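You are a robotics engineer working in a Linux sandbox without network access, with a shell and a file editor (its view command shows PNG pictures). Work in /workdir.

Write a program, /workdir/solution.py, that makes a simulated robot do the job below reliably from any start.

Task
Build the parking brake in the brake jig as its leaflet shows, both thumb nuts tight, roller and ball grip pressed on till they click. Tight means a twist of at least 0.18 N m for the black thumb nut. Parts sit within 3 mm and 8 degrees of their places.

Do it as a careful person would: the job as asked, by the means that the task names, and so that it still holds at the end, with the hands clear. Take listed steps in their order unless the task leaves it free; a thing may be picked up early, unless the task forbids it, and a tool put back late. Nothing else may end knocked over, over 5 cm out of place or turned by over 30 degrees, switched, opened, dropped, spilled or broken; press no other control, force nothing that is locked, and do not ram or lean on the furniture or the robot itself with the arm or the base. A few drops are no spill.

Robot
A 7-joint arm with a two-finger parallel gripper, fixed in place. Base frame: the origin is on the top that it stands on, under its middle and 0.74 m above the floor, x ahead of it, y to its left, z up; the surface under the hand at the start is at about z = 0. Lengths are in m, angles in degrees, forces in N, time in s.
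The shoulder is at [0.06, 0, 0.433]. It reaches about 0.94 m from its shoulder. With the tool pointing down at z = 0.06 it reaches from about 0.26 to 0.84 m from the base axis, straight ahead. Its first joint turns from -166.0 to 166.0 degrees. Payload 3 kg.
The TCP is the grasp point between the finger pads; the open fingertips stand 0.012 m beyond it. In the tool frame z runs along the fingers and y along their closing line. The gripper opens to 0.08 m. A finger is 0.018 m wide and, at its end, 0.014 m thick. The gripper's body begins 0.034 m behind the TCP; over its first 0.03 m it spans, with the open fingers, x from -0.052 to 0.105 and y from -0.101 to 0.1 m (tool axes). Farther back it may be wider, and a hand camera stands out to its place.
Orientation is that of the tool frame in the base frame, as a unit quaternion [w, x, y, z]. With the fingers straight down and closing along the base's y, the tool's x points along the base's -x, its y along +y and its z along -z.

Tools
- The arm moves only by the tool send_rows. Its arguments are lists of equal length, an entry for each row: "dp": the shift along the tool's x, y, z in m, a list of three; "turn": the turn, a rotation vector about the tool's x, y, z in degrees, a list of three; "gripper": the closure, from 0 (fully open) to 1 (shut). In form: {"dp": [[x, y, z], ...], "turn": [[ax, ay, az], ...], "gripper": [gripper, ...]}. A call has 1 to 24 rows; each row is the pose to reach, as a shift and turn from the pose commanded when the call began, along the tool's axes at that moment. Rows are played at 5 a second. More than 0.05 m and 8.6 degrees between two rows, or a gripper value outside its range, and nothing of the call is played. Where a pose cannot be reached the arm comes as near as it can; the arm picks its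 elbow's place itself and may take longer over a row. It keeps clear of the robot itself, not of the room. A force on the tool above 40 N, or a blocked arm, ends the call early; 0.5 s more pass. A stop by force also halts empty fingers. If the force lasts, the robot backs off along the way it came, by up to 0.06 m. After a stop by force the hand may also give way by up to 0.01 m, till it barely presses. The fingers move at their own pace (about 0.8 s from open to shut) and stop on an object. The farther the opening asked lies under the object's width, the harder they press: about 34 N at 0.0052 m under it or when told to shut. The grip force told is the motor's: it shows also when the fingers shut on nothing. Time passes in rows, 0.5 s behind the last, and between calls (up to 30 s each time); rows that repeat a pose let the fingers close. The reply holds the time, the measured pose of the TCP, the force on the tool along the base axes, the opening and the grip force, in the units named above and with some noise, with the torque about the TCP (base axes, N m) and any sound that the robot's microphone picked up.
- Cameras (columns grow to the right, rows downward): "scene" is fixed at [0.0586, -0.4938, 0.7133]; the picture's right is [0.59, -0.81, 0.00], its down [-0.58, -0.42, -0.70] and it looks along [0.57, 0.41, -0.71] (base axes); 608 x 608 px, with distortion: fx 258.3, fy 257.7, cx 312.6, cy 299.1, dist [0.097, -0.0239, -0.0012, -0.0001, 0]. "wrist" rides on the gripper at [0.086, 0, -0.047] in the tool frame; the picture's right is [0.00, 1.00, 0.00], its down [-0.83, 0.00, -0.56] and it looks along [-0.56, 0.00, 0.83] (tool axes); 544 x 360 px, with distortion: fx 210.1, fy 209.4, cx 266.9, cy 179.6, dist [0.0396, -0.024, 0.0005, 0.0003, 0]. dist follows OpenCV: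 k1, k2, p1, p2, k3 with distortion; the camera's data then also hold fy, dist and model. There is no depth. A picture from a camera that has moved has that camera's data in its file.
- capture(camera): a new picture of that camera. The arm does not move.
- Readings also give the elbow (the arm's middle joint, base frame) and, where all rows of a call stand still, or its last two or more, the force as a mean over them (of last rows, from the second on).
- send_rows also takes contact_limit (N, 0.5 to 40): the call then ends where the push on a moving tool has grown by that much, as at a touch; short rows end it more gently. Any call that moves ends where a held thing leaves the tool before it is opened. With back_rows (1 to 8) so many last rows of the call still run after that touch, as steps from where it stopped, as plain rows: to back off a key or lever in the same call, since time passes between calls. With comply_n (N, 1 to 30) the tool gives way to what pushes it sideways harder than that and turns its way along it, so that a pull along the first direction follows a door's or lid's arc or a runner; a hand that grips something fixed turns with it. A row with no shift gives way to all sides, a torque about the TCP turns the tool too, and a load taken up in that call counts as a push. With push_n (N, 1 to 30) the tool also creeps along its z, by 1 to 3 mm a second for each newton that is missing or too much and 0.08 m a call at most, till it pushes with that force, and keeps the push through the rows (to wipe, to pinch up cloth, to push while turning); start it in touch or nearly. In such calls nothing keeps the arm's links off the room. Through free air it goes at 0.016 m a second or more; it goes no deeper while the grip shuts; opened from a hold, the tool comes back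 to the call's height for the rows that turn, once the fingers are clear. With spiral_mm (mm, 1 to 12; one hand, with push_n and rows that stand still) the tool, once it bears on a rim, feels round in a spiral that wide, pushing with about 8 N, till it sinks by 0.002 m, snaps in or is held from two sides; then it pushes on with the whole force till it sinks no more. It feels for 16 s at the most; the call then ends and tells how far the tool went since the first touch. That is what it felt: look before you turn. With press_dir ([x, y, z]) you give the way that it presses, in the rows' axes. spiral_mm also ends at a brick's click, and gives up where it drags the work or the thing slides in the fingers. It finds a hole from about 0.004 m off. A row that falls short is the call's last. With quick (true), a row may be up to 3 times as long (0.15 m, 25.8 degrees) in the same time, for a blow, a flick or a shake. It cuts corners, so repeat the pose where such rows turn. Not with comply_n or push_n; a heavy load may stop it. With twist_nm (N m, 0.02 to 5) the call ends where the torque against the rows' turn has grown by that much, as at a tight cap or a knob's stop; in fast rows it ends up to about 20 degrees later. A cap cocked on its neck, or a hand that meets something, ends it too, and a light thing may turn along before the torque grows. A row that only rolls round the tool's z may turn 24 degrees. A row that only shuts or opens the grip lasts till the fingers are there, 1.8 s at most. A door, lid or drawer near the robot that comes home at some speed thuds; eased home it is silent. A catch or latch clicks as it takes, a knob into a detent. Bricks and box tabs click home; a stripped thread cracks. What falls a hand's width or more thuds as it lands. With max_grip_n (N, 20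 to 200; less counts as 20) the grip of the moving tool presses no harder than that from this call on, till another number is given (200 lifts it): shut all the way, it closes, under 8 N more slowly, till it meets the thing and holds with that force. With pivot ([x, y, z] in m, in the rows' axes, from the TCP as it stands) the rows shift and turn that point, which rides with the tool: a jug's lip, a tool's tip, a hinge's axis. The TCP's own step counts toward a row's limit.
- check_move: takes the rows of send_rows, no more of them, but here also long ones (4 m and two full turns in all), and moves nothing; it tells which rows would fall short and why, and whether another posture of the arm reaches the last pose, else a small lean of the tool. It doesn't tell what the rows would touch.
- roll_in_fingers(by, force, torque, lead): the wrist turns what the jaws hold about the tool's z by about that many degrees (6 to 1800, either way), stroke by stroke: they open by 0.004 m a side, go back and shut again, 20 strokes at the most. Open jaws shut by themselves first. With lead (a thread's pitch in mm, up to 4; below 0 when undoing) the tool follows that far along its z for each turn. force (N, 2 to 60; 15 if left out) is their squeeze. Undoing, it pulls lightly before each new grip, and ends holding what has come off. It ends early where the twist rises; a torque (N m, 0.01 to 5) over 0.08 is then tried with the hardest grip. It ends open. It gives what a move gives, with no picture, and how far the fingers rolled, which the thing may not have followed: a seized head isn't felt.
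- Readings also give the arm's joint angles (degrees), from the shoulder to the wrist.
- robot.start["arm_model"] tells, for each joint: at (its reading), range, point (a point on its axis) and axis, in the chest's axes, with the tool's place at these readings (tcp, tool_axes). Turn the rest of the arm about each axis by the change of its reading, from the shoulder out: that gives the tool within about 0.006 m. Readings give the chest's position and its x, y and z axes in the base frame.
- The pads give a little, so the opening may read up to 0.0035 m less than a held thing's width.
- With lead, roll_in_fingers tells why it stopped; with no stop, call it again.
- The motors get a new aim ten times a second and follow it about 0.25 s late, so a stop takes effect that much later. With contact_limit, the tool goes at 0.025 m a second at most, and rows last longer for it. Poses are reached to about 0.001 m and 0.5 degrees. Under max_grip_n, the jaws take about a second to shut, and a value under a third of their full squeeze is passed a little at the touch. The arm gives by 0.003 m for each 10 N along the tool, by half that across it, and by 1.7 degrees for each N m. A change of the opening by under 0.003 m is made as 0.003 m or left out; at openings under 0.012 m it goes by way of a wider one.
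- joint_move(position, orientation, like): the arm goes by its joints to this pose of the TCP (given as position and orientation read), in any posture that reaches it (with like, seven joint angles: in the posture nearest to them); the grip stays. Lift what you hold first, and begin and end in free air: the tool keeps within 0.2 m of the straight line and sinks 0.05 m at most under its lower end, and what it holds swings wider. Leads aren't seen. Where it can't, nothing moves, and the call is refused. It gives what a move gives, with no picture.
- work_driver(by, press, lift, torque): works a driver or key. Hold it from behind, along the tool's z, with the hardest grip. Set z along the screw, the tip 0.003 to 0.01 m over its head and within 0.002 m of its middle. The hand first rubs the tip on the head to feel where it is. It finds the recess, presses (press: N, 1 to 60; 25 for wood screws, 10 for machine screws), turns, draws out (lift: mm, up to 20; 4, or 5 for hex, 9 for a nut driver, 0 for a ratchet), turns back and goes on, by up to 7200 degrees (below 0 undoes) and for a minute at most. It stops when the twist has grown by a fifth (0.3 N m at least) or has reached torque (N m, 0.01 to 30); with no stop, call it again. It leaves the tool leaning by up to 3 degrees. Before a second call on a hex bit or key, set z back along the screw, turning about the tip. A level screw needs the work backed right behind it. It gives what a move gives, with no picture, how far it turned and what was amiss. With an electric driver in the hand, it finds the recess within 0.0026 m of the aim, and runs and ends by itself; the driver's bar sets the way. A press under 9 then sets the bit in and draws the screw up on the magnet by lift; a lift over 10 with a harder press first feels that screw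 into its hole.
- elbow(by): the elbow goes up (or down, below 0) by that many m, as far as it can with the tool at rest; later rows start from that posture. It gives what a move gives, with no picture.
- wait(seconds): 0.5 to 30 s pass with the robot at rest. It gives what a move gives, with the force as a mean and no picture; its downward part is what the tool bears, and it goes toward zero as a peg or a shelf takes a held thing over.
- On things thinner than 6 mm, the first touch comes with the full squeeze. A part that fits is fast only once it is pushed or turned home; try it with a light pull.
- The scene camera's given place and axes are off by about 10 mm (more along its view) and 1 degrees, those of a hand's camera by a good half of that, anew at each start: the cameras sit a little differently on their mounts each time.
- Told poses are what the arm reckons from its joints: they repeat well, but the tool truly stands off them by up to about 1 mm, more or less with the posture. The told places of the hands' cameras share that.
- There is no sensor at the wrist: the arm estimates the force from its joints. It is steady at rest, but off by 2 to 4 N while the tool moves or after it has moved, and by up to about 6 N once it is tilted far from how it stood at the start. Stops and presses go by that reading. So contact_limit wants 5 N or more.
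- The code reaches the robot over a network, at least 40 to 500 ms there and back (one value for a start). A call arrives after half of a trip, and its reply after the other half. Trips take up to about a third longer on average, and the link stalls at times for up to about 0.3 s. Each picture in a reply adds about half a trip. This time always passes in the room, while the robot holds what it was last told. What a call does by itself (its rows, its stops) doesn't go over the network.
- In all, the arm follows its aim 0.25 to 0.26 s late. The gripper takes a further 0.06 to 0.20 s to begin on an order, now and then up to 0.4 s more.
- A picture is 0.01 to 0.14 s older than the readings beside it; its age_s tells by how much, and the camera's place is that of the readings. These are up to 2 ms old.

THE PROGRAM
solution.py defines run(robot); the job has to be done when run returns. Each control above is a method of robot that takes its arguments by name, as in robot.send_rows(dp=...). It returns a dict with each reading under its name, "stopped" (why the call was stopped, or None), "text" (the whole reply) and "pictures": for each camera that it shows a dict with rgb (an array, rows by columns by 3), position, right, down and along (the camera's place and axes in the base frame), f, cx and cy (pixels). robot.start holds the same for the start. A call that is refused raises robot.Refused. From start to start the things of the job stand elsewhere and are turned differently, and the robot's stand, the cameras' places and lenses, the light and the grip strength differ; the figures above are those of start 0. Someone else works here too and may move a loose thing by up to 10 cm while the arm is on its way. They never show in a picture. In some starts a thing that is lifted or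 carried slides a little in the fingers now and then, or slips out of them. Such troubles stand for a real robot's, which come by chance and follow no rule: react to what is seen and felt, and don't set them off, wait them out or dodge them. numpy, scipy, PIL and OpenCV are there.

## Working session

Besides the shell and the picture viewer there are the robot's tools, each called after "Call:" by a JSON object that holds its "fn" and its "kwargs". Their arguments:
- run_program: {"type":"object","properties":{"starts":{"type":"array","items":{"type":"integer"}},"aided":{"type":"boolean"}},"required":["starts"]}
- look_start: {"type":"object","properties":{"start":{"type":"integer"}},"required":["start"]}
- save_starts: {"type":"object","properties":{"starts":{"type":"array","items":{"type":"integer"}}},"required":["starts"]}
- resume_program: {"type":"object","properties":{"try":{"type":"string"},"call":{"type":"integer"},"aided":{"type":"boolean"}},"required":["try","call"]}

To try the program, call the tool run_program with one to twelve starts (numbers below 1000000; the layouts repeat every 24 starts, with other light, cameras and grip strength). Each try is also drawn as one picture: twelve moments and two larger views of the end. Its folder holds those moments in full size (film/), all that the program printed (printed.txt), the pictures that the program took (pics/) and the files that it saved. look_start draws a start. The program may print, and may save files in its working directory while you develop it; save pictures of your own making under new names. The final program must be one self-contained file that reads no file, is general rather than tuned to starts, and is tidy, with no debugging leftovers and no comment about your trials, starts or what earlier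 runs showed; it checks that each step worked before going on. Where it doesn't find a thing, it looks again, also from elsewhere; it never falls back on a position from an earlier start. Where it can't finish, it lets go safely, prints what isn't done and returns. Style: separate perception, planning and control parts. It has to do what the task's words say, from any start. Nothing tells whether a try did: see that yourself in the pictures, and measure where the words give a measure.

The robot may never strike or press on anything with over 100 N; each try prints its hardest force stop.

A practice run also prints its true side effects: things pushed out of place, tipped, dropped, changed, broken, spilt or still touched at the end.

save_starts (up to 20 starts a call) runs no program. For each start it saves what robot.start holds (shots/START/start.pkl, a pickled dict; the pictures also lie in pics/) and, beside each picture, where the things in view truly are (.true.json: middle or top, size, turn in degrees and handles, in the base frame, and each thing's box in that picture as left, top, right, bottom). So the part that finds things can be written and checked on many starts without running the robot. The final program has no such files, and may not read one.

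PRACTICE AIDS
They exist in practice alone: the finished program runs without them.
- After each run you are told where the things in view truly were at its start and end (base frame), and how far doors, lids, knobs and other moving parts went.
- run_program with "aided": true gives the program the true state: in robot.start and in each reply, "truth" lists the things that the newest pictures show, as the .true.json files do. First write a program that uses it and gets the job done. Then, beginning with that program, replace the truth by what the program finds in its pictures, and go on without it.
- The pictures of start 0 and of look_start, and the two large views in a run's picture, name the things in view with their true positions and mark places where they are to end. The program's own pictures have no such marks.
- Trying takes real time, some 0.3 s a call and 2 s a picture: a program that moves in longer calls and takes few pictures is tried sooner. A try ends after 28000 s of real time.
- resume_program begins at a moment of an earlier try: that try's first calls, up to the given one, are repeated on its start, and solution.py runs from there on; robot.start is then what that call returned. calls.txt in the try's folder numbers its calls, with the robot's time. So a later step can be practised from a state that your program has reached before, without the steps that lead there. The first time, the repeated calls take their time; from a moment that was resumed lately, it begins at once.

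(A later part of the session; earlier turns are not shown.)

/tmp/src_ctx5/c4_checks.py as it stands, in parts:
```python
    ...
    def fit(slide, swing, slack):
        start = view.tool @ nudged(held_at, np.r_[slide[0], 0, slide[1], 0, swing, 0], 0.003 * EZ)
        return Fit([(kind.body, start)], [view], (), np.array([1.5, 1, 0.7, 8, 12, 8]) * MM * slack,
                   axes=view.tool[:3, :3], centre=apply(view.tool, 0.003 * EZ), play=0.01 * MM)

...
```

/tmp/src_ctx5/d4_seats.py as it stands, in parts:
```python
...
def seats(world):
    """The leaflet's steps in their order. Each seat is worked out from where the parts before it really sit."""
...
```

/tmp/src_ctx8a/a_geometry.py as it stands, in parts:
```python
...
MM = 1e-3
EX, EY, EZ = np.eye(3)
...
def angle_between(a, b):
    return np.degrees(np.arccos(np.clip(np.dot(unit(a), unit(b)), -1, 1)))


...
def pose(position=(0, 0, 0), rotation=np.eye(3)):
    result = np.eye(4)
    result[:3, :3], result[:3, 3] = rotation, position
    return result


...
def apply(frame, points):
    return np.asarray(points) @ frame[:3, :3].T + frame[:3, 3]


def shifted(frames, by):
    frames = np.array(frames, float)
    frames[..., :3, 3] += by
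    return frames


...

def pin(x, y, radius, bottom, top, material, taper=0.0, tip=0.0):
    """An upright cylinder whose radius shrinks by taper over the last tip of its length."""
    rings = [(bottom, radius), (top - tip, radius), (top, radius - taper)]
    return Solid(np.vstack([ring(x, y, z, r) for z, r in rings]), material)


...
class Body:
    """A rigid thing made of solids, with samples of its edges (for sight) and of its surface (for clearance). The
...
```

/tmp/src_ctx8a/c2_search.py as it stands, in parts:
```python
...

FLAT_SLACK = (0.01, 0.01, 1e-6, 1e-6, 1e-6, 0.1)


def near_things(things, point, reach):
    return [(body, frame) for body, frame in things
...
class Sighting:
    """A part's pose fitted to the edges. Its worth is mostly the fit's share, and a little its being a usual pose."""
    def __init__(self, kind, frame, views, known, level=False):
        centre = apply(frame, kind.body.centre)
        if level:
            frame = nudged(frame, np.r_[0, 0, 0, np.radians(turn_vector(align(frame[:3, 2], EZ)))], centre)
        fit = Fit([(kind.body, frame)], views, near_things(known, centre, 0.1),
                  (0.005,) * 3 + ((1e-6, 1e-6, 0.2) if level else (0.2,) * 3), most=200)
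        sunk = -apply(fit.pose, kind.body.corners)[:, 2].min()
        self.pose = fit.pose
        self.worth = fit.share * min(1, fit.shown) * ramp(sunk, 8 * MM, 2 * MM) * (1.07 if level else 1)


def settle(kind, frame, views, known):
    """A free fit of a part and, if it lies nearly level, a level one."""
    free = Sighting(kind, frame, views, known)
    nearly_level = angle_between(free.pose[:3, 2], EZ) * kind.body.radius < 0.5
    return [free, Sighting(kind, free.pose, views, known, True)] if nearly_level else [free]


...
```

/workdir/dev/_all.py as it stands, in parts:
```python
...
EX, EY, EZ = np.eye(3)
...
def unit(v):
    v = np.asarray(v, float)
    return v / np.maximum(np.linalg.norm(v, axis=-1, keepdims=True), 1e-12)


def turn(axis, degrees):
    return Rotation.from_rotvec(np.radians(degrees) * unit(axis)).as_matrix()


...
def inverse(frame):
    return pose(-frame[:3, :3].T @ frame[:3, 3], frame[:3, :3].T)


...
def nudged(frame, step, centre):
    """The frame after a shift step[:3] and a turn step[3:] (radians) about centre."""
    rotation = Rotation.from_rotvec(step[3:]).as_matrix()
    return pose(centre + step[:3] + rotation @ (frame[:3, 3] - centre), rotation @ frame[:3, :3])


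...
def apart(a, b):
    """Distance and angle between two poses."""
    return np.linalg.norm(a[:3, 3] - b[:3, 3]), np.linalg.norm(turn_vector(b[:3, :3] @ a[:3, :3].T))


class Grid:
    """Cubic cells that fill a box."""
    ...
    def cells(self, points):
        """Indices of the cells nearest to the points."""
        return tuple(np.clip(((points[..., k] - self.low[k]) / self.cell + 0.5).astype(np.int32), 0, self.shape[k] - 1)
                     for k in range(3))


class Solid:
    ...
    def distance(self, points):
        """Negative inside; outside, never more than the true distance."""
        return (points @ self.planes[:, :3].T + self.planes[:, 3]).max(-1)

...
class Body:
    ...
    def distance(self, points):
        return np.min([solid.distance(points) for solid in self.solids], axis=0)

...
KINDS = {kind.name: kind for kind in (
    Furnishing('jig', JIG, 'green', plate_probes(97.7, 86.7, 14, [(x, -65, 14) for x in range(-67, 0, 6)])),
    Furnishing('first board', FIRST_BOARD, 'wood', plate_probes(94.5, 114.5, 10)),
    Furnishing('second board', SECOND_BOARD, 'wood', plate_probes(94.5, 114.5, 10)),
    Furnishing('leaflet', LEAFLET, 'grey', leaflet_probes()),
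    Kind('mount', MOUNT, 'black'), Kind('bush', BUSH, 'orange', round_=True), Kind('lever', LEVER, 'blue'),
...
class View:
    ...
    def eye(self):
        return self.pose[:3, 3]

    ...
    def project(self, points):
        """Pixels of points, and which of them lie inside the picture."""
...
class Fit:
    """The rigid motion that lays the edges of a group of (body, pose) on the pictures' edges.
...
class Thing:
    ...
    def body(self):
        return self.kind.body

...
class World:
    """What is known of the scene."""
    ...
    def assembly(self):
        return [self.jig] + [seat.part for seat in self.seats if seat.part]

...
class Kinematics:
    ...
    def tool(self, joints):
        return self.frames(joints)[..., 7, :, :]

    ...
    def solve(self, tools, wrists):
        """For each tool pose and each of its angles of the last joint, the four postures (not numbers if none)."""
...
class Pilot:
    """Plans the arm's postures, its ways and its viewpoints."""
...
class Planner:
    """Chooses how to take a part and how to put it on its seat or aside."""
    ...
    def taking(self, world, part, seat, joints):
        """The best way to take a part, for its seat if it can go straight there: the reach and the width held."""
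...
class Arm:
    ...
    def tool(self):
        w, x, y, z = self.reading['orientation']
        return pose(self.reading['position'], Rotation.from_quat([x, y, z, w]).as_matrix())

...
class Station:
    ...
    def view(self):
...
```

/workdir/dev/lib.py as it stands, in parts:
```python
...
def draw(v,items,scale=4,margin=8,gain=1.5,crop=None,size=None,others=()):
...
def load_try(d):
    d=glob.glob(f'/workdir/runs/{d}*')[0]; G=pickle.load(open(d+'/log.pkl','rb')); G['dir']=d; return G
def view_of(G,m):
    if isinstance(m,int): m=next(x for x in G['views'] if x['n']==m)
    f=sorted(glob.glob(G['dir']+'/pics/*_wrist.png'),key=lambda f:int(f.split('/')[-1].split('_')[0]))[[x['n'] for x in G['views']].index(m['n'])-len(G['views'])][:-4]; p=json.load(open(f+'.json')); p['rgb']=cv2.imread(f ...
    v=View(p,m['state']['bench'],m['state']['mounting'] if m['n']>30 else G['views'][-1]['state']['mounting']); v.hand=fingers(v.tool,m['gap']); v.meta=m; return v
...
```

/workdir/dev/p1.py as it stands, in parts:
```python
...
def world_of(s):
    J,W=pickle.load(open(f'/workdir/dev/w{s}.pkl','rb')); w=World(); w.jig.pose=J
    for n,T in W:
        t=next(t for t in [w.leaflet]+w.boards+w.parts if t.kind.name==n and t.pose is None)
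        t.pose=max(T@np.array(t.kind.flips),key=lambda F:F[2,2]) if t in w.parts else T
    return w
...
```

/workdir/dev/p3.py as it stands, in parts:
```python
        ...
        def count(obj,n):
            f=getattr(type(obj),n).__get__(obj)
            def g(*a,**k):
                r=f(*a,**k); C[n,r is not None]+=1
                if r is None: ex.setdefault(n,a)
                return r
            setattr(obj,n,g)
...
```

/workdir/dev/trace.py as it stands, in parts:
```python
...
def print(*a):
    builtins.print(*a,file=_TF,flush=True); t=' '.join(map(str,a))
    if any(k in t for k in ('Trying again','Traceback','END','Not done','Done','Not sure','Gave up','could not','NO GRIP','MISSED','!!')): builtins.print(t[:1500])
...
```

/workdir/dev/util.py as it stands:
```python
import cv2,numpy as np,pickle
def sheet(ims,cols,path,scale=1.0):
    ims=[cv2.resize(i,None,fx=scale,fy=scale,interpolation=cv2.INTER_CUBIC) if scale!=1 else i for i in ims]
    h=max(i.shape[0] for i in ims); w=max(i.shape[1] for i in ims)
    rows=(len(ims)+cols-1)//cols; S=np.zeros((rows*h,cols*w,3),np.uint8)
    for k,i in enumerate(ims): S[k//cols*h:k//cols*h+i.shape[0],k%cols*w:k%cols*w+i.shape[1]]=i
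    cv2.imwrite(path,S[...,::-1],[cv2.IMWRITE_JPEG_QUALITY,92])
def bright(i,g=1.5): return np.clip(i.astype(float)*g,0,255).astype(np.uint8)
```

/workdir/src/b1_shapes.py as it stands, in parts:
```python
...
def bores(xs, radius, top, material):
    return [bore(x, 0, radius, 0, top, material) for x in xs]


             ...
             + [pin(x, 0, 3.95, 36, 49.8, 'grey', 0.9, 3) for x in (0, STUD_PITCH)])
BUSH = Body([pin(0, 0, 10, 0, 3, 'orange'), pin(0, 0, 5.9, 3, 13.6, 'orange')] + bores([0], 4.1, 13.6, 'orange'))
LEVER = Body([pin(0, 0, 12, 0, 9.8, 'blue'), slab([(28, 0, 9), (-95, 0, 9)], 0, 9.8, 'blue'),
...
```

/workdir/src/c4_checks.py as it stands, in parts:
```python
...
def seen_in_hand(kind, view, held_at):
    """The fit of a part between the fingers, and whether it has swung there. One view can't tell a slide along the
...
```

```bash
cd /workdir; cp -r src /tmp/src_ctx9a; python3 - <<'E'
import re
def sub(f,a,b):
    s=open(f).read(); assert s.count(a)==1,(f,a,s.count(a)); open(f,'w').write(s.replace(a,b))
sub('src/a_geometry.py','''def pin(x, y, radius, bottom, top, material, taper=0.0, tip=0.0):
    """An upright cylinder whose radius shrinks by taper over the last tip of its length."""
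    rings = [(bottom, radius), (top - tip, radius), (top, radius - taper)]
''','''def pin(x, y, radius, bottom, top, material, taper=0.0, tip=0.0, bevel=0.0):
    """An upright cylinder whose radius shrinks by taper over the last tip of its length; its foot may be bevelled."""
    rings = [(bottom, radius - bevel), (bottom + bevel, radius), (top - tip, radius), (top, radius - taper)]
''')
sub('src/b1_shapes.py',"""BUSH = Body([pin(0, 0, 10, 0, 3, 'orange'), pin(0, 0, 5.9, 3, 13.6, 'orange')] + bores([0], 4.1, 13.6, 'orange'))""",
"""BUSH = Body([pin(0, 0, 9.9, 0, 3.1, 'orange', bevel=0.8), pin(0, 0, 5.8, 3.1, 13.6, 'orange')]
            + bores([0], 4, 13.6, 'orange'))""")
sub('src/c2_search.py','''        sunk = -apply(fit.pose, kind.body.corners)[:, 2].min()
        self.pose = fit.pose
''','''        sunk = -apply(fit.pose, kind.body.corners)[:, 2].min()
        drop = min(SHELVES + sunk, key=abs)
        self.pose = shifted(fit.pose, drop * EZ) if level and abs(drop) < 1.7 * MM else fit.pose
''')
sub('src/c2_search.py','''FLAT_SLACK = (0.01, 0.01, 1e-6, 1e-6, 1e-6, 0.1)
''','''FLAT_SLACK = (0.01, 0.01, 1e-6, 1e-6, 1e-6, 0.1)
# The heights at which a part can stand: the bench, the boards, the jig's plate, the boards' rails and pegs.
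SHELVES = np.array([0, 10, 14, 18]) * MM
''')
sub('src/c2_search.py','''    """A free fit of a part and, if it lies nearly level, a level one."""
    free = Sighting(kind, frame, views, known)
    nearly_level = angle_between(free.pose[:3, 2], EZ) * kind.body.radius < 0.5
    return [free, Sighting(kind, free.pose, views, known, True)] if nearly_level else [free]
''','''    """A free fit of a part and, if it lies nearly level, a level one. A round part's slight tilt can't be told."""
    free = Sighting(kind, frame, views, known)
    tilt = angle_between(free.pose[:3, 2], EZ)
    level = [Sighting(kind, free.pose, views, known, True)] if tilt * kind.body.radius < 0.5 else []
    return level if kind.round and tilt < 14 else [free] + level
''')
E
sed -n '/^def seen_in_hand/,$p' src/c4_checks.py; grep -n "^class Solid" -A28 src/a_geometry.py
```

```text
def seen_in_hand(kind, view, held_at):
    """The fit of a part between the fingers, and whether it has swung there. One view can't tell a slide along the
    fingers from one across them; it is taken for the first, as the part's weight pulls that way."""
    def best(slides, swings, slack):
        starts = [view.tool @ nudged(held_at, np.r_[x * MM, 0, z * MM, 0, swing, 0], 0.003 * EZ)
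                  for x, z in slides for swing in swings]
        return max((Fit([(kind.body, start)], [view], (), slack, axes=view.tool[:3, :3],
                        centre=apply(view.tool, 0.003 * EZ), play=0.01 * MM) for start in starts), key=lambda fit: fit.share)

    def outdoes(fit, other):
        pixels = [view.project(apply(frame, kind.skin))[0] for frame in (fit.pose, other.pose)]
        return fit.share > 1.15 * other.share + 0.02 and np.linalg.norm(pixels[0] - pixels[1], axis=1).max() > 3.5

    tight = (0.1 * MM, 0.5 * MM, 1.5 * MM) + (0.1 * kind.body.radius,) * 3
    stayed, slid = best([(0, 0)], [0], tight), best([(0, z) for z in (-3, 3, 6, 9)], [0], tight)
    swung = best([(0, 0), (0, 5), (-4, 0), (4, 2)], (-0.25, -0.08, 0.08, 0.25), (3 * MM, 1 * MM, 3 * MM, 0.02, 0.08, 0.02))
    straight = slid if outdoes(slid, stayed) else stayed
    return (swung, True) if outdoes(swung, straight) else (straight, False)
114:class Solid:
115-    """A convex solid, the hull of some points (mm). A bore only lends its rims to the outline of its body."""
116-
117-    def __init__(self, points, material, bore=False):
118-        hull = ConvexHull(np.asarray(points, float) * MM)
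119-        self.material, self.bore = material, bore
120-        self.corners = hull.points[hull.vertices]
121-        self.planes = np.unique(np.round(hull.equations, 7), axis=0)
122-        self.triangles = hull.points[hull.simplices]
123-        self.centre = (self.corners.min(0) + self.corners.max(0)) / 2
124-        self.radius = np.linalg.norm(self.corners - self.centre, axis=1).max()
125-        self.large = self.radius > 0.1
126-        face, side = np.nonzero(hull.neighbors > np.arange(len(hull.neighbors))[:, None])
127-        normals = np.stack([hull.equations[face, :3], hull.equations[hull.neighbors[face, side], :3]], 1)
128-        ends = np.stack([self.triangles[face, (side + 1) % 3], self.triangles[face, (side + 2) % 3]], 1)
129-        bent = np.sum(normals[:, 0] * normals[:, 1], 1) < 0.99999
130-        self.edge_ends, self.edge_normals = ends[bent], normals[bent]
131-
132-    def distance(self, points):
133-        """Negative inside; outside, never more than the true distance."""
134-        return (points @ self.planes[:, :3].T + self.planes[:, 3]).max(-1)
135-
136-    def blocks(self, points, rays):
137-        """Which of the rays from the points pass through the solid."""
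138-        outside = points @ self.planes[:, :3].T + self.planes[:, 3] + 0.1 * MM
139-        rate = rays @ self.planes[:, :3].T
140-        cross = -outside / np.where(np.abs(rate) < 1e-12, 1e-12, rate)
141-        return np.maximum(np.where(rate < 0, cross, 0).max(1), 0) < np.where(rate >= 0, cross, 1).min(1)
142-
```

```bash
cd /workdir; python3 - <<'E'
s=open('src/c4_checks.py').read()
i=s.index('def seen_in_hand')
s=s[:i]+'''def seen_in_hand(kind, view, held_at):
    """The fit of a part between the fingers, and whether it has swung there. One view can't tell a slide along the
    fingers from one across them; it is taken for the first, as the part's weight pulls that way."""
    def best(slides, swings, slack, axes):
        starts = [view.tool @ nudged(held_at, np.r_[0, 0, slide * MM, 0, swing, 0], 0.003 * EZ)
                  for slide in slides for swing in swings]
        return max((Fit([(kind.body, start)], [view], (), slack, axes=view.tool[:3, :3] @ axes,
                        centre=apply(view.tool, 0.003 * EZ), play=0.01 * MM) for start in starts), key=lambda fit: fit.share)

    def outdoes(fit, other):
        pixels = [view.project(apply(frame, kind.skin))[0] for frame in (fit.pose, other.pose)]
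        return fit.share > 1.15 * other.share + 0.02 and np.linalg.norm(pixels[0] - pixels[1], axis=1).max() > 3.5

    tight = (0.1 * MM, 0.5 * MM, 1.5 * MM) + (0.1 * kind.body.radius,) * 3
    stayed, slid = (best(slides, [0], tight, np.eye(3)) for slides in ([0], (-3, -1.5, 1.5, 3, 6, 9)))
    swung = best((-2, 0, 2, 5), (-0.25, -0.08, 0.08, 0.25), (0.3 * MM, 1 * MM, 3 * MM, 0.02, 0.08, 0.02), turn(EY, 34))
    straight = slid if outdoes(slid, stayed) else stayed
    if outdoes(swung, straight) and (not kind.round or apart(swung.pose, straight.pose)[1] > 8):
        return swung, True
    return straight, False
'''
open('src/c4_checks.py','w').write(s)
E
cd dev; OMP_NUM_THREADS=1 python3 t43.py
```

```text
ball grip 26 median err [ 0.09 -0.18 -0.14] mad [0.38 0.31 0.25] share 0.6
bush 72 median err [-0.5   0.04  0.28] mad [0.32 0.41 0.31] share 0.38
    101 369 line_up  [-1.87 -0.12 -0.3 ] [-1.83 -0.12  0.  ] False 0.47 tilt 0 0 true 1
    102 174 put_asid [-2.72 -0.26  1.42] [-2.7  -0.03  1.57] False 0.26 tilt 0 0 true 5
    103 378 take bus [1.35 0.27 0.54] [ 3.5   0.25 -1.31] True 0.33 tilt 12 6 true 0
    103 381 put_asid [-2.66 -1.08  0.86] [-2.65 -1.11  0.91] False 0.36 tilt 0 0 true 1
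    103 434 take bus [-1.67  0.1  -0.11] [-1.69 -0.16 -0.46] False 0.22 tilt 12 12 true 0
    103 437 put_asid [-1.8   0.54 -0.81] [-1.81  0.23 -0.6 ] False 0.26 tilt 0 0 true 12
    103 461 take bus [-1.73  0.58  1.6 ] [-1.75  0.84  1.02] False 0.22 tilt 0 0 true 0
mount 21 median err [-0.29  0.23 -0.33] mad [0.32 0.32 0.27] share 0.38
lever 21 median err [ 0.03 -0.05 -0.24] mad [0.29 0.3  0.24] share 0.58
shoe arm 38 median err [-0.02 -0.09 -0.38] mad [0.39 0.4  0.3 ] share 0.57
    101 543 take sho [-2.07  0.22 -0.91] [-2.12  0.2  -0.33] False 0.55 tilt 91 91 true 90
    101 548 put_asid [-1.03  1.07 -1.31] [-0.95  1.12 -2.33] False 0.44 tilt 90 90 true 90
link 17 median err [ 0.06  0.02 -0.14] mad [0.32 0.41 0.21] share 0.73
    t99 532 line_up  [ 0.69  0.56 -1.98] [0.52 0.54 0.01] True 0.64 tilt 0 5 true 5
    t99 535 line_up  [0.51 0.13 0.84] [ 0.2   0.02 -0.35] True 0.67 tilt 0 4 true 4
collar 30 median err [-0.25  0.06 -0.35] mad [0.29 0.22 0.26] share 0.57
cover 13 median err [-0.44  0.33  0.4 ] mad [0.42 0.43 0.31] share 0.37
thumb nut 34 median err [ 0.12 -0.15  0.1 ] mad [0.25 0.2  0.24] share 0.45
roller 30 median err [-0.52  0.04 -0.06] mad [0.36 0.38 0.37] share 0.5
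    102 827 put_asid [-2.6   0.45  0.86] [-2.59  0.39  0.83] False 0.57 tilt 0 0 true 2
    102 858 put_asid [-2.62  0.59  0.18] [-2.62  0.58  0.14] False 0.51 tilt 0 0 true 2
    103 185 put_asid [-1.82  0.8   0.51] [-1.84  0.89  0.42] False 0.46 tilt 0 0 true 1
    104 180 take rol [0.49 0.41 0.09] [1.71 0.7  4.22] True 0.35 tilt 91 78 true 90
    104 184 put_asid [ 0.5  0.2 -1.6] [2.09 0.22 3.5 ] True 0.62 tilt 0 13 true 1
```

```bash
cd /workdir/dev; cat > t47.py <<'E'
from lib import *
ims=[];ims2=[]
for a in sys.argv[1:]:
    t,n=a.split(':'); G=load_try(t); m=next(m for m in G['views'] if m['n']==int(n)); v=view_of(G,m); st=m['state']; kind=KINDS[World.PART_NAMES[st['held']]]
    f,sw=seen_in_hand(kind,v,st['held_at']); T=v.tool@st['held_at']; c=v.project(apply(T,kind.body.centre))[0].astype(int); r=75; c[1]=min(c[1],360-r)
    crop=(c[0]-r,c[1]-r,c[0]+r,c[1]+r); ims.append(draw(v,[(kind.body,T)],scale=2.4,crop=crop,gain=1.8,others=())); ims2.append(draw(v,[(kind.body,f.pose)],scale=2.4,crop=crop,gain=1.8))
cv2.imwrite('v/a.png',np.vstack([np.hstack(ims),np.hstack(ims2)])[...,::-1])
E
python3 t47.py 022_start104:180 022_start104:184 022_start107:294 022_start102:823
```

```text
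(no output)
```

View /workdir/dev/v/a.png

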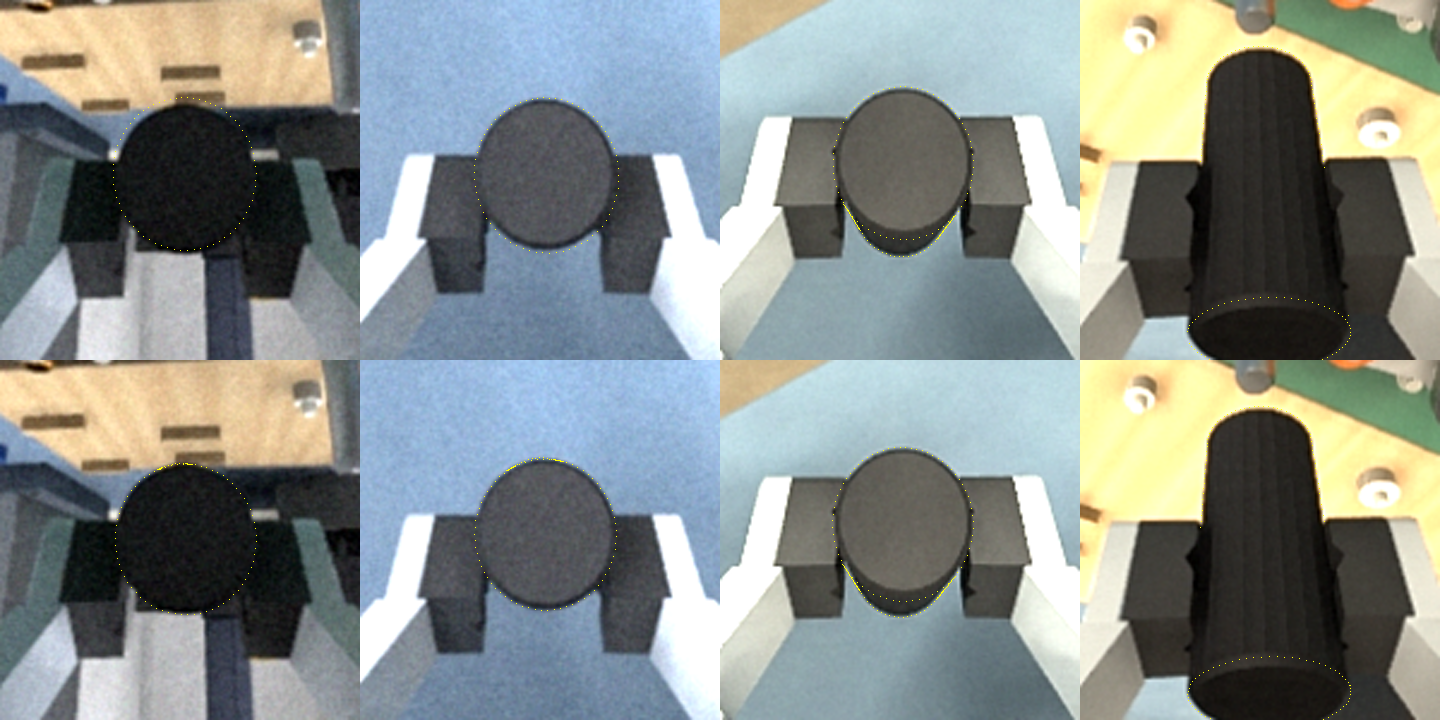

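```bash
cd /workdir; cat > dev/ed.py <<'E'
def sub(f,a,b):
    f=f if '/' in f else __import__('glob').glob(f'/workdir/src/{f}*.py')[0]
    s=open(f).read(); assert s.count(a)==1,(f,a,s.count(a)); open(f,'w').write(s.replace(a,b))
E
cd dev; python3 - <<'E'
from ed import sub
sub('c4','''        pixels = [view.project(apply(frame, kind.skin))[0] for frame in (fit.pose, other.pose)]
        return fit.share > 1.15 * other.share + 0.02 and np.linalg.norm(pixels[0] - pixels[1], axis=1).max() > 3.5
''','''        ways = np.array([turn(EZ, angle)[:2, 0] for angle in range(0, 360, 15)]).T
        extents = [(view.project(apply(frame, kind.body.corners))[0] @ ways).max(0) for frame in (fit.pose, other.pose)]
        return fit.share > 1.15 * other.share + 0.02 and np.abs(extents[0] - extents[1]).max() > 3
''')
E
OMP_NUM_THREADS=1 python3 t43.py
```

```text
ball grip 26 median err [ 0.09 -0.18 -0.14] mad [0.38 0.31 0.25] share 0.6
bush 72 median err [-0.5   0.04  0.28] mad [0.32 0.41 0.3 ] share 0.38
    101 369 line_up  [-1.87 -0.12 -0.3 ] [-1.83 -0.12  0.  ] False 0.47 tilt 0 0 true 1
    102 174 put_asid [-2.72 -0.26  1.42] [-2.7  -0.03  1.57] False 0.26 tilt 0 0 true 5
    103 381 put_asid [-2.66 -1.08  0.86] [-2.65 -1.11  0.91] False 0.36 tilt 0 0 true 1
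    103 434 take bus [-1.67  0.1  -0.11] [-1.69 -0.16 -0.46] False 0.22 tilt 12 12 true 0
    103 437 put_asid [-1.8   0.54 -0.81] [-1.81  0.23 -0.6 ] False 0.26 tilt 0 0 true 12
    103 461 take bus [-1.73  0.58  1.6 ] [-1.75  0.84  1.02] False 0.22 tilt 0 0 true 0
mount 21 median err [-0.29  0.23 -0.33] mad [0.32 0.32 0.27] share 0.38
lever 21 median err [ 0.03 -0.05 -0.24] mad [0.29 0.3  0.24] share 0.58
shoe arm 38 median err [-0.02 -0.09 -0.38] mad [0.39 0.4  0.3 ] share 0.57
    101 543 take sho [-2.07  0.22 -0.91] [-2.12  0.2  -0.33] False 0.55 tilt 91 91 true 90
    101 548 put_asid [-1.03  1.07 -1.31] [-0.95  1.12 -2.33] False 0.44 tilt 90 90 true 90
link 17 median err [ 0.06  0.02 -0.14] mad [0.32 0.41 0.21] share 0.73
    t99 532 line_up  [ 0.69  0.56 -1.98] [0.52 0.54 0.01] True 0.64 tilt 0 5 true 5
    t99 535 line_up  [0.51 0.13 0.84] [ 0.2   0.02 -0.35] True 0.67 tilt 0 4 true 4
collar 30 median err [-0.25  0.06 -0.35] mad [0.29 0.22 0.26] share 0.57
cover 13 median err [-0.44  0.33  0.4 ] mad [0.42 0.43 0.31] share 0.37
thumb nut 34 median err [ 0.12 -0.15  0.1 ] mad [0.25 0.2  0.24] share 0.45
roller 30 median err [-0.52  0.04 -0.19] mad [0.36 0.38 0.33] share 0.5
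    102 827 put_asid [-2.6   0.45  0.86] [-2.59  0.39  0.83] False 0.57 tilt 0 0 true 2
    102 858 put_asid [-2.62  0.59  0.18] [-2.62  0.58  0.14] False 0.51 tilt 0 0 true 2
    103 185 put_asid [-1.82  0.8   0.51] [-1.84  0.89  0.42] False 0.46 tilt 0 0 true 1
```

```bash
cd /workdir
python3 -m pip list 2>/dev/null | head -30; sed -n 1,113p src/a_geometry.py; cat dev/p1.py dev/plan_draw.py
```

```text
"""Builds the parking brake in the brake jig, as its leaflet shows.

Lengths are in metres (shapes are written in millimetres), angles in degrees, and poses are 4 x 4 matrices.
The file has these parts: geometry, shapes, perception, planning, control and the job itself.
"""
import itertools
from functools import cached_property

import cv2
import numpy as np
from scipy.sparse.csgraph import dijkstra
from scipy.spatial import ConvexHull, cKDTree
from scipy.spatial.transform import Rotation

MM = 1e-3
EX, EY, EZ = np.eye(3)


class Trouble(Exception):
    """A step did not go as planned."""


class Refusal(Trouble):
    """The robot did not make a move."""


# ======================================================================================================================
# Geometry
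# ======================================================================================================================

def unit(v):
    v = np.asarray(v, float)
    return v / np.maximum(np.linalg.norm(v, axis=-1, keepdims=True), 1e-12)


def turn(axis, degrees):
    return Rotation.from_rotvec(np.radians(degrees) * unit(axis)).as_matrix()


def turn_vector(rotation):
    return Rotation.from_matrix(rotation).as_rotvec(degrees=True)


def angle_between(a, b):
    return np.degrees(np.arccos(np.clip(np.dot(unit(a), unit(b)), -1, 1)))


def align(a, b):
    """The smallest rotation that takes direction a to direction b."""
    axis = np.cross(a, b)
    if np.linalg.norm(axis) < 1e-9:
        axis = np.cross(a, EX if abs(unit(a)[0]) < 0.9 else EY)
    return turn(axis, angle_between(a, b))


def pose(position=(0, 0, 0), rotation=np.eye(3)):
    result = np.eye(4)
    result[:3, :3], result[:3, 3] = rotation, position
    return result


def flat_pose(x, y, z, yaw=0.0):
    return pose((x, y, z), turn(EZ, yaw))


def yaw_of(frame):
    return np.degrees(np.arctan2(frame[1, 0], frame[0, 0]))


def inverse(frame):
    return pose(-frame[:3, :3].T @ frame[:3, 3], frame[:3, :3].T)


def apply(frame, points):
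    return np.asarray(points) @ frame[:3, :3].T + frame[:3, 3]


def shifted(frames, by):
    frames = np.array(frames, float)
    frames[..., :3, 3] += by
    return frames


def nudged(frame, step, centre):
    """The frame after a shift step[:3] and a turn step[3:] (radians) about centre."""
    rotation = Rotation.from_rotvec(step[3:]).as_matrix()
    return pose(centre + step[:3] + rotation @ (frame[:3, 3] - centre), rotation @ frame[:3, :3])


def blend(a, b, share):
    rotation = Rotation.from_rotvec(turn_vector(b[:3, :3] @ a[:3, :3].T) * share, degrees=True).as_matrix()
    return pose(a[:3, 3] + share * (b[:3, 3] - a[:3, 3]), rotation @ a[:3, :3])


def apart(a, b):
    """Distance and angle between two poses."""
    return np.linalg.norm(a[:3, 3] - b[:3, 3]), np.linalg.norm(turn_vector(b[:3, :3] @ a[:3, :3].T))


class Grid:
    """Cubic cells that fill a box."""

    def __init__(self, low, high, cell):
        self.low, self.cell = low.astype(np.float32), np.float32(cell)
        self.points = np.stack(np.meshgrid(*[np.arange(a, b, cell) for a, b in zip(low, high)], indexing='ij'), -1)
        self.shape = self.points.shape[:3]

    def cells(self, points):
        """Indices of the cells nearest to the points."""
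        return tuple(np.clip(((points[..., k] - self.low[k]) / self.cell + 0.5).astype(np.int32), 0, self.shape[k] - 1)
                     for k in range(3))


"""offline planner test on detected worlds"""
from lib import *
def world_of(s):
    J,W=pickle.load(open(f'/workdir/dev/w{s}.pkl','rb')); w=World(); w.jig.pose=J
    for n,T in W:
        t=next(t for t in [w.leaflet]+w.boards+w.parts if t.kind.name==n and t.pose is None)
        t.pose=max(T@np.array(t.kind.flips),key=lambda F:F[2,2]) if t in w.parts else T
    return w
if __name__=='__main__':
  t0=time.time(); PL=None
  for s in map(int,sys.argv[1:]):
    w=world_of(s); st=pickle.load(open(f'/workdir/shots/{s%24}/start.pkl','rb')); pilot=Pilot(st)
    PL=PL or Planner(pilot); PL.pilot=pilot; q=np.array(st['joint angles']); t0=time.time(); msg=f'{s}({s%24}):'
    g=np.stack(np.meshgrid(np.arange(-.45,.45,.02),np.arange(-.33,-.13,.02)),-1).reshape(-1,2); spots=apply(w.jig.pose,np.c_[g,0*g[:,0]]); spots[:,2]=0
    def move(p,seat):
        global msg
        for k in range(4):
            r,wd=PL.taking(w,p,seat if not p.kind.round or angle_between(p.pose[:3,2],EZ)<.5 else None,q)
            if r is None: msg+=f' {p.kind.name}:NOGRIP'; return False
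            H=inverse(r.tool)@p.pose; room=Room(w.shapes([p])); tag=('' if pilot.kinematics.is_easy(r.joints,180) else 'TW')+f'{lean_of(r.tool):.0f}'+(f'w{len(r.way)}' if len(r.way)>1 else '')
            r2,short=PL.seating(room,p,seat,H,wd) if seat and (not p.kind.round or angle_between(p.pose[:3,2],EZ)<.5) else (None,0)
            if r2: msg+=f' {p.kind.name[:4]}[{tag}>{lean_of(r2.tool):.0f}{"s%d"%(short*1000) if short else ""} c{r.cost:.1f}]'; return True
            r2=PL.parking(room,p,H,wd,spots,pilot.follow(room,r.joints,[blend(pilot.kinematics.tool(r.joints),r.way[-1],x) for x in (.3,.6,1)]))
            if r2 is None: msg+=f' {p.kind.name}:NOPARK'; return False
            p.pose=r2.tool@H; msg+=f' {p.kind.name[:4]}({tag}>P{lean_of(r2.tool):.0f} t{angle_between(p.pose[:3,2],EZ):.0f})'
            p.pose=max(p.pose@np.array(p.kind.flips),key=lambda F:F[2,2])
            if angle_between(p.pose[:3,2],EZ)<(12 if 'roller' in p.name else 22 if p.kind.round else 45):
                p.pose=pose(p.pose[:3,3]*(1,1,0),align(p.pose[:3,2],EZ)@p.pose[:3,:3])
            elif p.kind.round:
                c=p.centre; d=unit(p.pose[:3,2]*(1,1,0)); t=82 if 'ball' in p.name else 90; R=align(p.pose[:3,2],d*np.sin(np.radians(t))+EZ*np.cos(np.radians(t)))@p.pose[:3,:3]; p.pose=pose(c-R@p.body.centre,R); p.pose[2,3]-=apply(p.pose,p.body.corners)[:,2].min()
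            if not seat: return True
    for p in w.loose():
        c=apply(inverse(w.jig.pose),apply(p.pose,p.body.corners))
        if np.any((abs(c[:,0])<.1)&(abs(c[:,1])<.088)) and p.kind.name!='mount': move(p,None)
    msg+=' |'
    for seat in w.seats:
        p=next((p for p in w.parts if p.kind.name==seat.name and p not in w.assembly()))
        if p.pose is not None: move(p,seat)
        p.pose,seat.part=seat.pose,p
    print(msg,f't{time.time()-t0:.0f}',flush=True)
from p1 import *
def topdown(w,size=640,extra=(),span=1.3,label=''):
    im=np.full((size,size,3),235,np.uint8); back=inverse(w.jig.pose)
    def px(P): P=apply(back,P); return np.round(np.c_[(P[:,0]/span+.5)*size,(.55-P[:,1]/span)*size]).astype(np.int32)
    C=dict(COL,**{'grey':(150,150,150)}); items=[]
    for body,T in w.shapes():
        for so in body.solids: items.append((apply(T,so.corners)[:,2].max(),so,T))
    for z,so,T in sorted(items,key=lambda i:i[0]):
        h=cv2.convexHull(px(apply(T,so.corners)))
        if so.material and z<.1: cv2.fillConvexPoly(im,h,C[so.material])
        else: cv2.polylines(im,[h],True,(120,0,120),1); cv2.putText(im,f'{z*1000:.0f}',tuple(int(v) for v in h[0,0]),0,.35,(120,0,120))
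    for body,T in extra:
        for so in body.solids: cv2.polylines(im,[cv2.convexHull(px(apply(T,so.corners)))],True,(255,0,255),1)
    cv2.putText(im,label,(5,20),0,.7,(0,0,0),2); return im
if __name__=='__main__':
    sheet([topdown(world_of(int(s)),label=f'{s}({int(s)%24})') for s in sys.argv[1:]],3,'v/a.png')
```

```bash
cd /workdir/dev; cat > drop.py <<'E'
"""drop.py : resting poses (jig frame) of each step's part dropped over the jig -> drops.pkl"""
from lib import *
def stage(k):
    w=World(); w.jig.pose=np.eye(4)
    for seat in w.seats[:k]:
        p=next(p for p in w.parts if p.name==seat.name and p not in w.assembly()); p.pose,seat.part=seat.pose,p
    return w
def simulate(k,N=40):
    w=stage(k); kind=KINDS[w.seats[k].name]; body=kind.body; rng=np.random.default_rng(k)
    G=Grid(np.array([-.15,-.13,-.004]),np.array([.15,.13,.09]),1.2*MM); D=G.points[...,2].astype(np.float32).copy()
    for th in w.assembly():
        for so in th.body.solids:
            c=(apply(th.pose,so.corners)-G.low)/G.cell; sl=tuple(slice(max(0,int(a)-4),int(b)+6) for a,b in zip(c.min(0),c.max(0)))
            D[sl]=np.minimum(D[sl],so.distance(apply(inverse(th.pose),G.points[sl])))
    Nn=unit(np.stack(np.gradient(D),-1)).astype(np.float32)
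    gp=kind.grid.points.reshape(-1,3); ins=gp[body.distance(gp)<0]; com=ins.mean(0); r=ins-com; I=np.eye(3)*np.mean(np.sum(r*r,1))-r.T@r/len(r); Ii=np.linalg.inv(I)
    P=np.vstack([body.surface,body.corners]); P=P[body.distance(P)>-1e-4]; keep=[0]; d=np.linalg.norm(P-P[0],axis=1)
    while d.max()>2.2*MM and len(keep)<500: keep.append(d.argmax()); d=np.minimum(d,np.linalg.norm(P-P[keep[-1]],axis=1))
    P=P[keep]-com
    x=np.c_[rng.uniform(-.09,.09,N),rng.uniform(-.08,.08,N),rng.uniform(.08,.11,N)]; x[:N//2,:2]=w.seats[k].pose[:2,3]+rng.normal(size=(N//2,2))*.025
    R=(Rotation.from_rotvec(np.outer(rng.uniform(0,6.3,N),EZ))*Rotation.from_rotvec(rng.normal(size=(N,3))*.1)).as_matrix()
    v=rng.normal(size=(N,3))*(.06,.06,0); om=rng.normal(size=(N,3))*1.; dt=2e-4; K=1200.**2
    for it in range(6000):
        a=P@R.transpose(0,2,1); p=x[:,None]+a; c=G.cells(p); n=Nn[c]; dist=D[c]+np.sum(n*(p-G.points[c]),-1)
        out=(np.abs(p[...,0])>.145)|(np.abs(p[...,1])>.125); dist=np.where(out,p[...,2],dist); n=np.where(out[...,None],EZ,n)
        i,j=np.nonzero(dist<0); F=np.zeros((N,3)); M=np.zeros((N,3))
        if len(i):
            cnt=np.bincount(i,minlength=N)[i]; aa,nn=a[i,j],n[i,j]; vp=v[i]+np.cross(om[i],aa); vn=np.sum(vp*nn,1)
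            fn=np.maximum(-K*dist[i,j]-700*vn,0)/cnt; vt=vp-vn[:,None]*nn; s=np.linalg.norm(vt,axis=1)
            f=fn[:,None]*nn-vt*(np.minimum(.5*fn,900*s/cnt)/np.maximum(s,1e-9))[:,None]
            np.add.at(F,i,f); np.add.at(M,i,np.cross(aa,f))
        v+=dt*(F-9.81*EZ); om+=dt*np.einsum('nij,jk,nlk,nl->ni',R,Ii,R,M)-dt*(6 if it<3500 else 40)*om; x+=dt*v
        R=Rotation.from_rotvec(om*dt).as_matrix()@R
    return [pose(x[i]-R[i]@com,R[i]) for i in range(N)]
if __name__=='__main__':
    out={}
    for k in range(13):
        t=time.time(); out[k]=simulate(k); kind=KINDS[stage(k).seats[k].name]
        print(k,kind.name,'on plate',sum(apply(T,kind.body.corners)[:,2].min()>.01 for T in out[k]),'tilts',sorted(int(angle_between(T[:3,2],EZ)) for T in out[k])[::3],f'{time.time()-t:.0f}s',flush=True)
    pickle.dump(out,open('drops.pkl','wb'))
E
OMP_NUM_THREADS=1 python3 drop.py
```

```text
0 mount on plate 33 tilts [0, 0, 0, 0, 6, 7, 9, 10, 10, 11, 12, 14, 76, 90] 31s
1 bush on plate 33 tilts [0, 0, 0, 0, 0, 0, 0, 0, 2, 109, 111, 112, 115, 179] 5s
2 bush on plate 29 tilts [0, 0, 0, 0, 0, 0, 0, 0, 70, 112, 112, 114, 116, 116] 5s
3 lever on plate 27 tilts [0, 0, 0, 0, 12, 15, 20, 34, 89, 90, 90, 90, 107, 166] 28s
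4 shoe arm on plate 21 tilts [0, 0, 0, 0, 9, 49, 90, 91, 94, 97, 107, 113, 121, 126] 23s
5 link on plate 30 tilts [0, 0, 0, 0, 0, 0, 9, 20, 27, 86, 90, 134, 179, 179] 12s
6 collar on plate 25 tilts [0, 0, 0, 0, 0, 0, 88, 89, 90, 91, 179, 179, 179, 179] 4s
7 collar on plate 25 tilts [0, 0, 0, 0, 0, 88, 89, 89, 90, 179, 179, 179, 179, 179] 4s
8 cover on plate 33 tilts [0, 0, 0, 0, 0, 7, 10, 17, 23, 26, 34, 44, 116, 179] 18s
9 thumb nut on plate 19 tilts [0, 0, 0, 0, 48, 90, 179, 179, 179, 179, 179, 179, 179, 179] 7s
10 thumb nut on plate 19 tilts [0, 0, 0, 0, 48, 49, 89, 144, 179, 179, 179, 179, 179, 179] 7s
11 roller on plate 12 tilts [0, 39, 89, 89, 89, 89, 89, 90, 90, 90, 90, 90, 90, 90] 10s
12 ball grip on plate 6 tilts [69, 69, 69, 70, 70, 70, 70, 70, 70, 70, 70, 70, 70, 101] 8s
```

```bash
cd /workdir/dev; cat > p8.py <<'E'
"""p8.py stages count [chain] : planner on simulated drops"""
from p1 import *
from drop import stage
DR=pickle.load(open('drops.pkl','rb')); WS=[24+s for s in (2,5,7,11,12,13,3,9)]
def case(k,i):
    s=WS[i%len(WS)]; w=world_of(s)
    for p in w.parts: p.pose=None
    for seat in w.seats[:k]:
        p=next(p for p in w.parts if p.name==seat.name and p not in w.assembly()); p.pose,seat.part=seat.pose,p
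    seat=w.seats[k]; p=next(p for p in w.parts if p.name==seat.name and p not in w.assembly()); p.pose=w.jig.pose@DR[k][i]
    p.pose=max(p.pose@np.array(p.kind.flips),key=lambda F:F[2,2])
    return s,w,seat,p
if __name__=='__main__':
  PL=None
  for k in map(int,sys.argv[1].split(',')):
    res=[]; t0=time.time()
    for i in eval(sys.argv[2]):
        s,w,seat,p=case(k,i)
        if np.any(np.abs(apply(DR[k][i],p.body.centre)[:2])>(.125,.115)): continue
        st=pickle.load(open(f'/workdir/shots/{s%24}/start.pkl','rb')); pilot=Pilot(st); PL=PL or Planner(pilot); PL.pilot=pilot
        tilt=angle_between(p.pose[:3,2],EZ); r,wd=PL.taking(w,p,seat if tilt<.5 or not p.kind.round else None,np.array(st['joint angles']))
        res.append(f"{i}:t{tilt:.0f}:"+(f"{r.cost:.0f}" if r else 'NO'))
    print(k,seat.name,sum('NO' in x for x in res),'/',len(res),' '.join(res),f'{time.time()-t0:.0f}s',flush=True)
E
export OMP_NUM_THREADS=1; (python3 p8.py 0,2,3,4,5 "range(0,40,2)" > o1.txt 2>&1 &); python3 p8.py 7,8,10,11,12 "range(0,40,2)" > o2.txt 2>&1; cat o1.txt o2.txt
```

```text
Still running in the background as job /tmp/bash_jobs.1000/ffb0f6417d06 (pid 2718).
```

```bash
cd /workdir/dev; cat o1.txt o2.txt
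```

```text
0 mount 0 / 19 0:t0:1 2:t10:1 4:t9:1 6:t14:2 8:t9:1 10:t0:1 12:t9:1 14:t0:1 16:t7:1 18:t7:1 20:t20:3 24:t13:1 26:t40:3 28:t6:1 30:t0:1 32:t0:1 34:t11:3 36:t12:1 38:t1:1 15s
2 bush 0 / 17 0:t0:4 2:t70:15 4:t115:19 6:t116:20 8:t0:1 10:t0:0 12:t0:0 14:t113:20 16:t0:2 18:t113:21 20:t0:0 22:t0:2 28:t0:0 30:t0:0 32:t116:19 34:t0:0 36:t0:1 53s
3 lever 0 / 19 0:t16:1 2:t0:0 4:t18:3 6:t90:18 8:t19:1 10:t0:2 12:t93:18 14:t0:2 16:t90:33 18:t0:2 20:t0:0 22:t90:15 24:t0:2 26:t9:1 30:t140:30 32:t34:1 34:t1:1 36:t0:1 38:t90:32 29s
4 shoe arm 1 / 14 2:t21:9 4:t0:2 6:t121:20 10:t96:15 12:t0:2 14:t110:21 16:t91:18 18:t113:NO 20:t97:20 24:t91:19 28:t120:20 30:t97:19 34:t0:3 38:t101:17 41s
5 link 1 / 17 0:t21:9 2:t0:2 4:t45:15 6:t0:1 8:t27:NO 10:t24:13 12:t0:3 14:t0:1 16:t0:7 18:t0:9 20:t0:1 26:t0:3 28:t1:1 30:t1:8 32:t25:3 34:t9:13 38:t46:20 345s
7 collar 3 / 14 0:t0:1 6:t0:2 10:t0:11 12:t0:NO 14:t0:1 16:t0:1 20:t0:10 22:t0:1 24:t89:17 28:t0:1 32:t0:NO 34:t0:NO 36:t0:2 38:t0:1 216s
8 cover 8 / 20 0:t0:13 2:t40:3 4:t21:1 6:t31:NO 8:t17:5 10:t0:1 12:t0:1 14:t0:1 16:t63:NO 18:t0:1 20:t27:1 22:t0:NO 24:t23:NO 26:t26:29 28:t28:NO 30:t78:NO 32:t24:NO 34:t0:1 36:t0:NO 38:t40:12 234s
10 thumb nut 1 / 10 0:t0:0 6:t180:26 8:t180:26 12:t49:11 14:t134:18 20:t0:0 24:t180:26 26:t0:8 34:t180:NO 36:t145:25 56s
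11 roller 1 / 11 2:t90:NO 6:t40:32 8:t36:7 10:t90:10 16:t90:18 24:t0:0 26:t90:9 30:t35:10 32:t90:17 34:t90:9 36:t90:16 172s
12 ball grip 0 / 4 2:t70:20 26:t70:21 34:t71:16 38:t101:18 41s
```

```bash
cd /workdir/dev; cat > p9.py <<'E'
from p8 import *
def render(w,extra=(),size=350,el=35,az=0,half=.125,mid=(0,0,.02)):
    im=np.full((size,size,3),235,np.uint8); R=turn(EX,-el)@turn(EZ,az); back=inverse(w.jig.pose); tris=[]
    C=dict(COL,grey=(190,190,190),black=(60,60,60))
    for body,T,col in [(t.body,t.pose,None if t in w.assembly() else (255,120,255)) for t in [w.jig]+w.parts if t.pose is not None]+[(b,T,(0,220,220)) for b,T in extra]:
        for so in body.solids:
            P=(apply(back@T,so.triangles)-mid)@R.T
            for t in P:
                n=unit(np.cross(t[1]-t[0],t[2]-t[0])); tris.append((t,np.array(col or C.get(so.material,(90,90,90)))*(.45+.55*abs(n@unit((.3,.4,1))))))
    Z=np.full((size,size),-9.)
    for t,c in tris:
        u=np.c_[(t[:,0]/half+1)*size/2,(1-t[:,1]/half)*size/2]; A=np.c_[u,np.ones(3)]
        if abs(np.linalg.det(A))<1e-3: continue
        co=np.linalg.solve(A,t[:,2]); m=np.zeros((size,size),np.uint8); cv2.fillConvexPoly(m,np.round(u).astype(np.int32),1); y,x=np.nonzero(m); z=np.clip(co[0]*x+co[1]*y+co[2],t[:,2].min(),t[:,2].max()); ok=z>Z[y,x]; Z[y[ok],x[ok]]=z[ok]; im[y[ok],x[ok]]=c
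    return im
if __name__=='__main__':
    ims=[]
    for a in sys.argv[1:]:
        k,i=map(int,a.split(':')); s,w,seat,p=case(k,i); im=render(w,el=25); cv2.putText(im,a,(4,16),0,.6,(0,0,0),2); ims.append(im)
    while len(ims)%4: ims.append(ims[0]*0)
    cv2.imwrite('v/a.png',np.vstack([np.hstack(ims[i:i+4]) for i in range(0,len(ims),4)])[...,::-1])
E
OMP_NUM_THREADS=1 python3 p9.py 4:18 5:8 7:12 7:32 7:34 8:6 8:16 8:22 8:24 8:28 8:30 8:32 8:36 10:34 11:2
```

```text
(no output)
```

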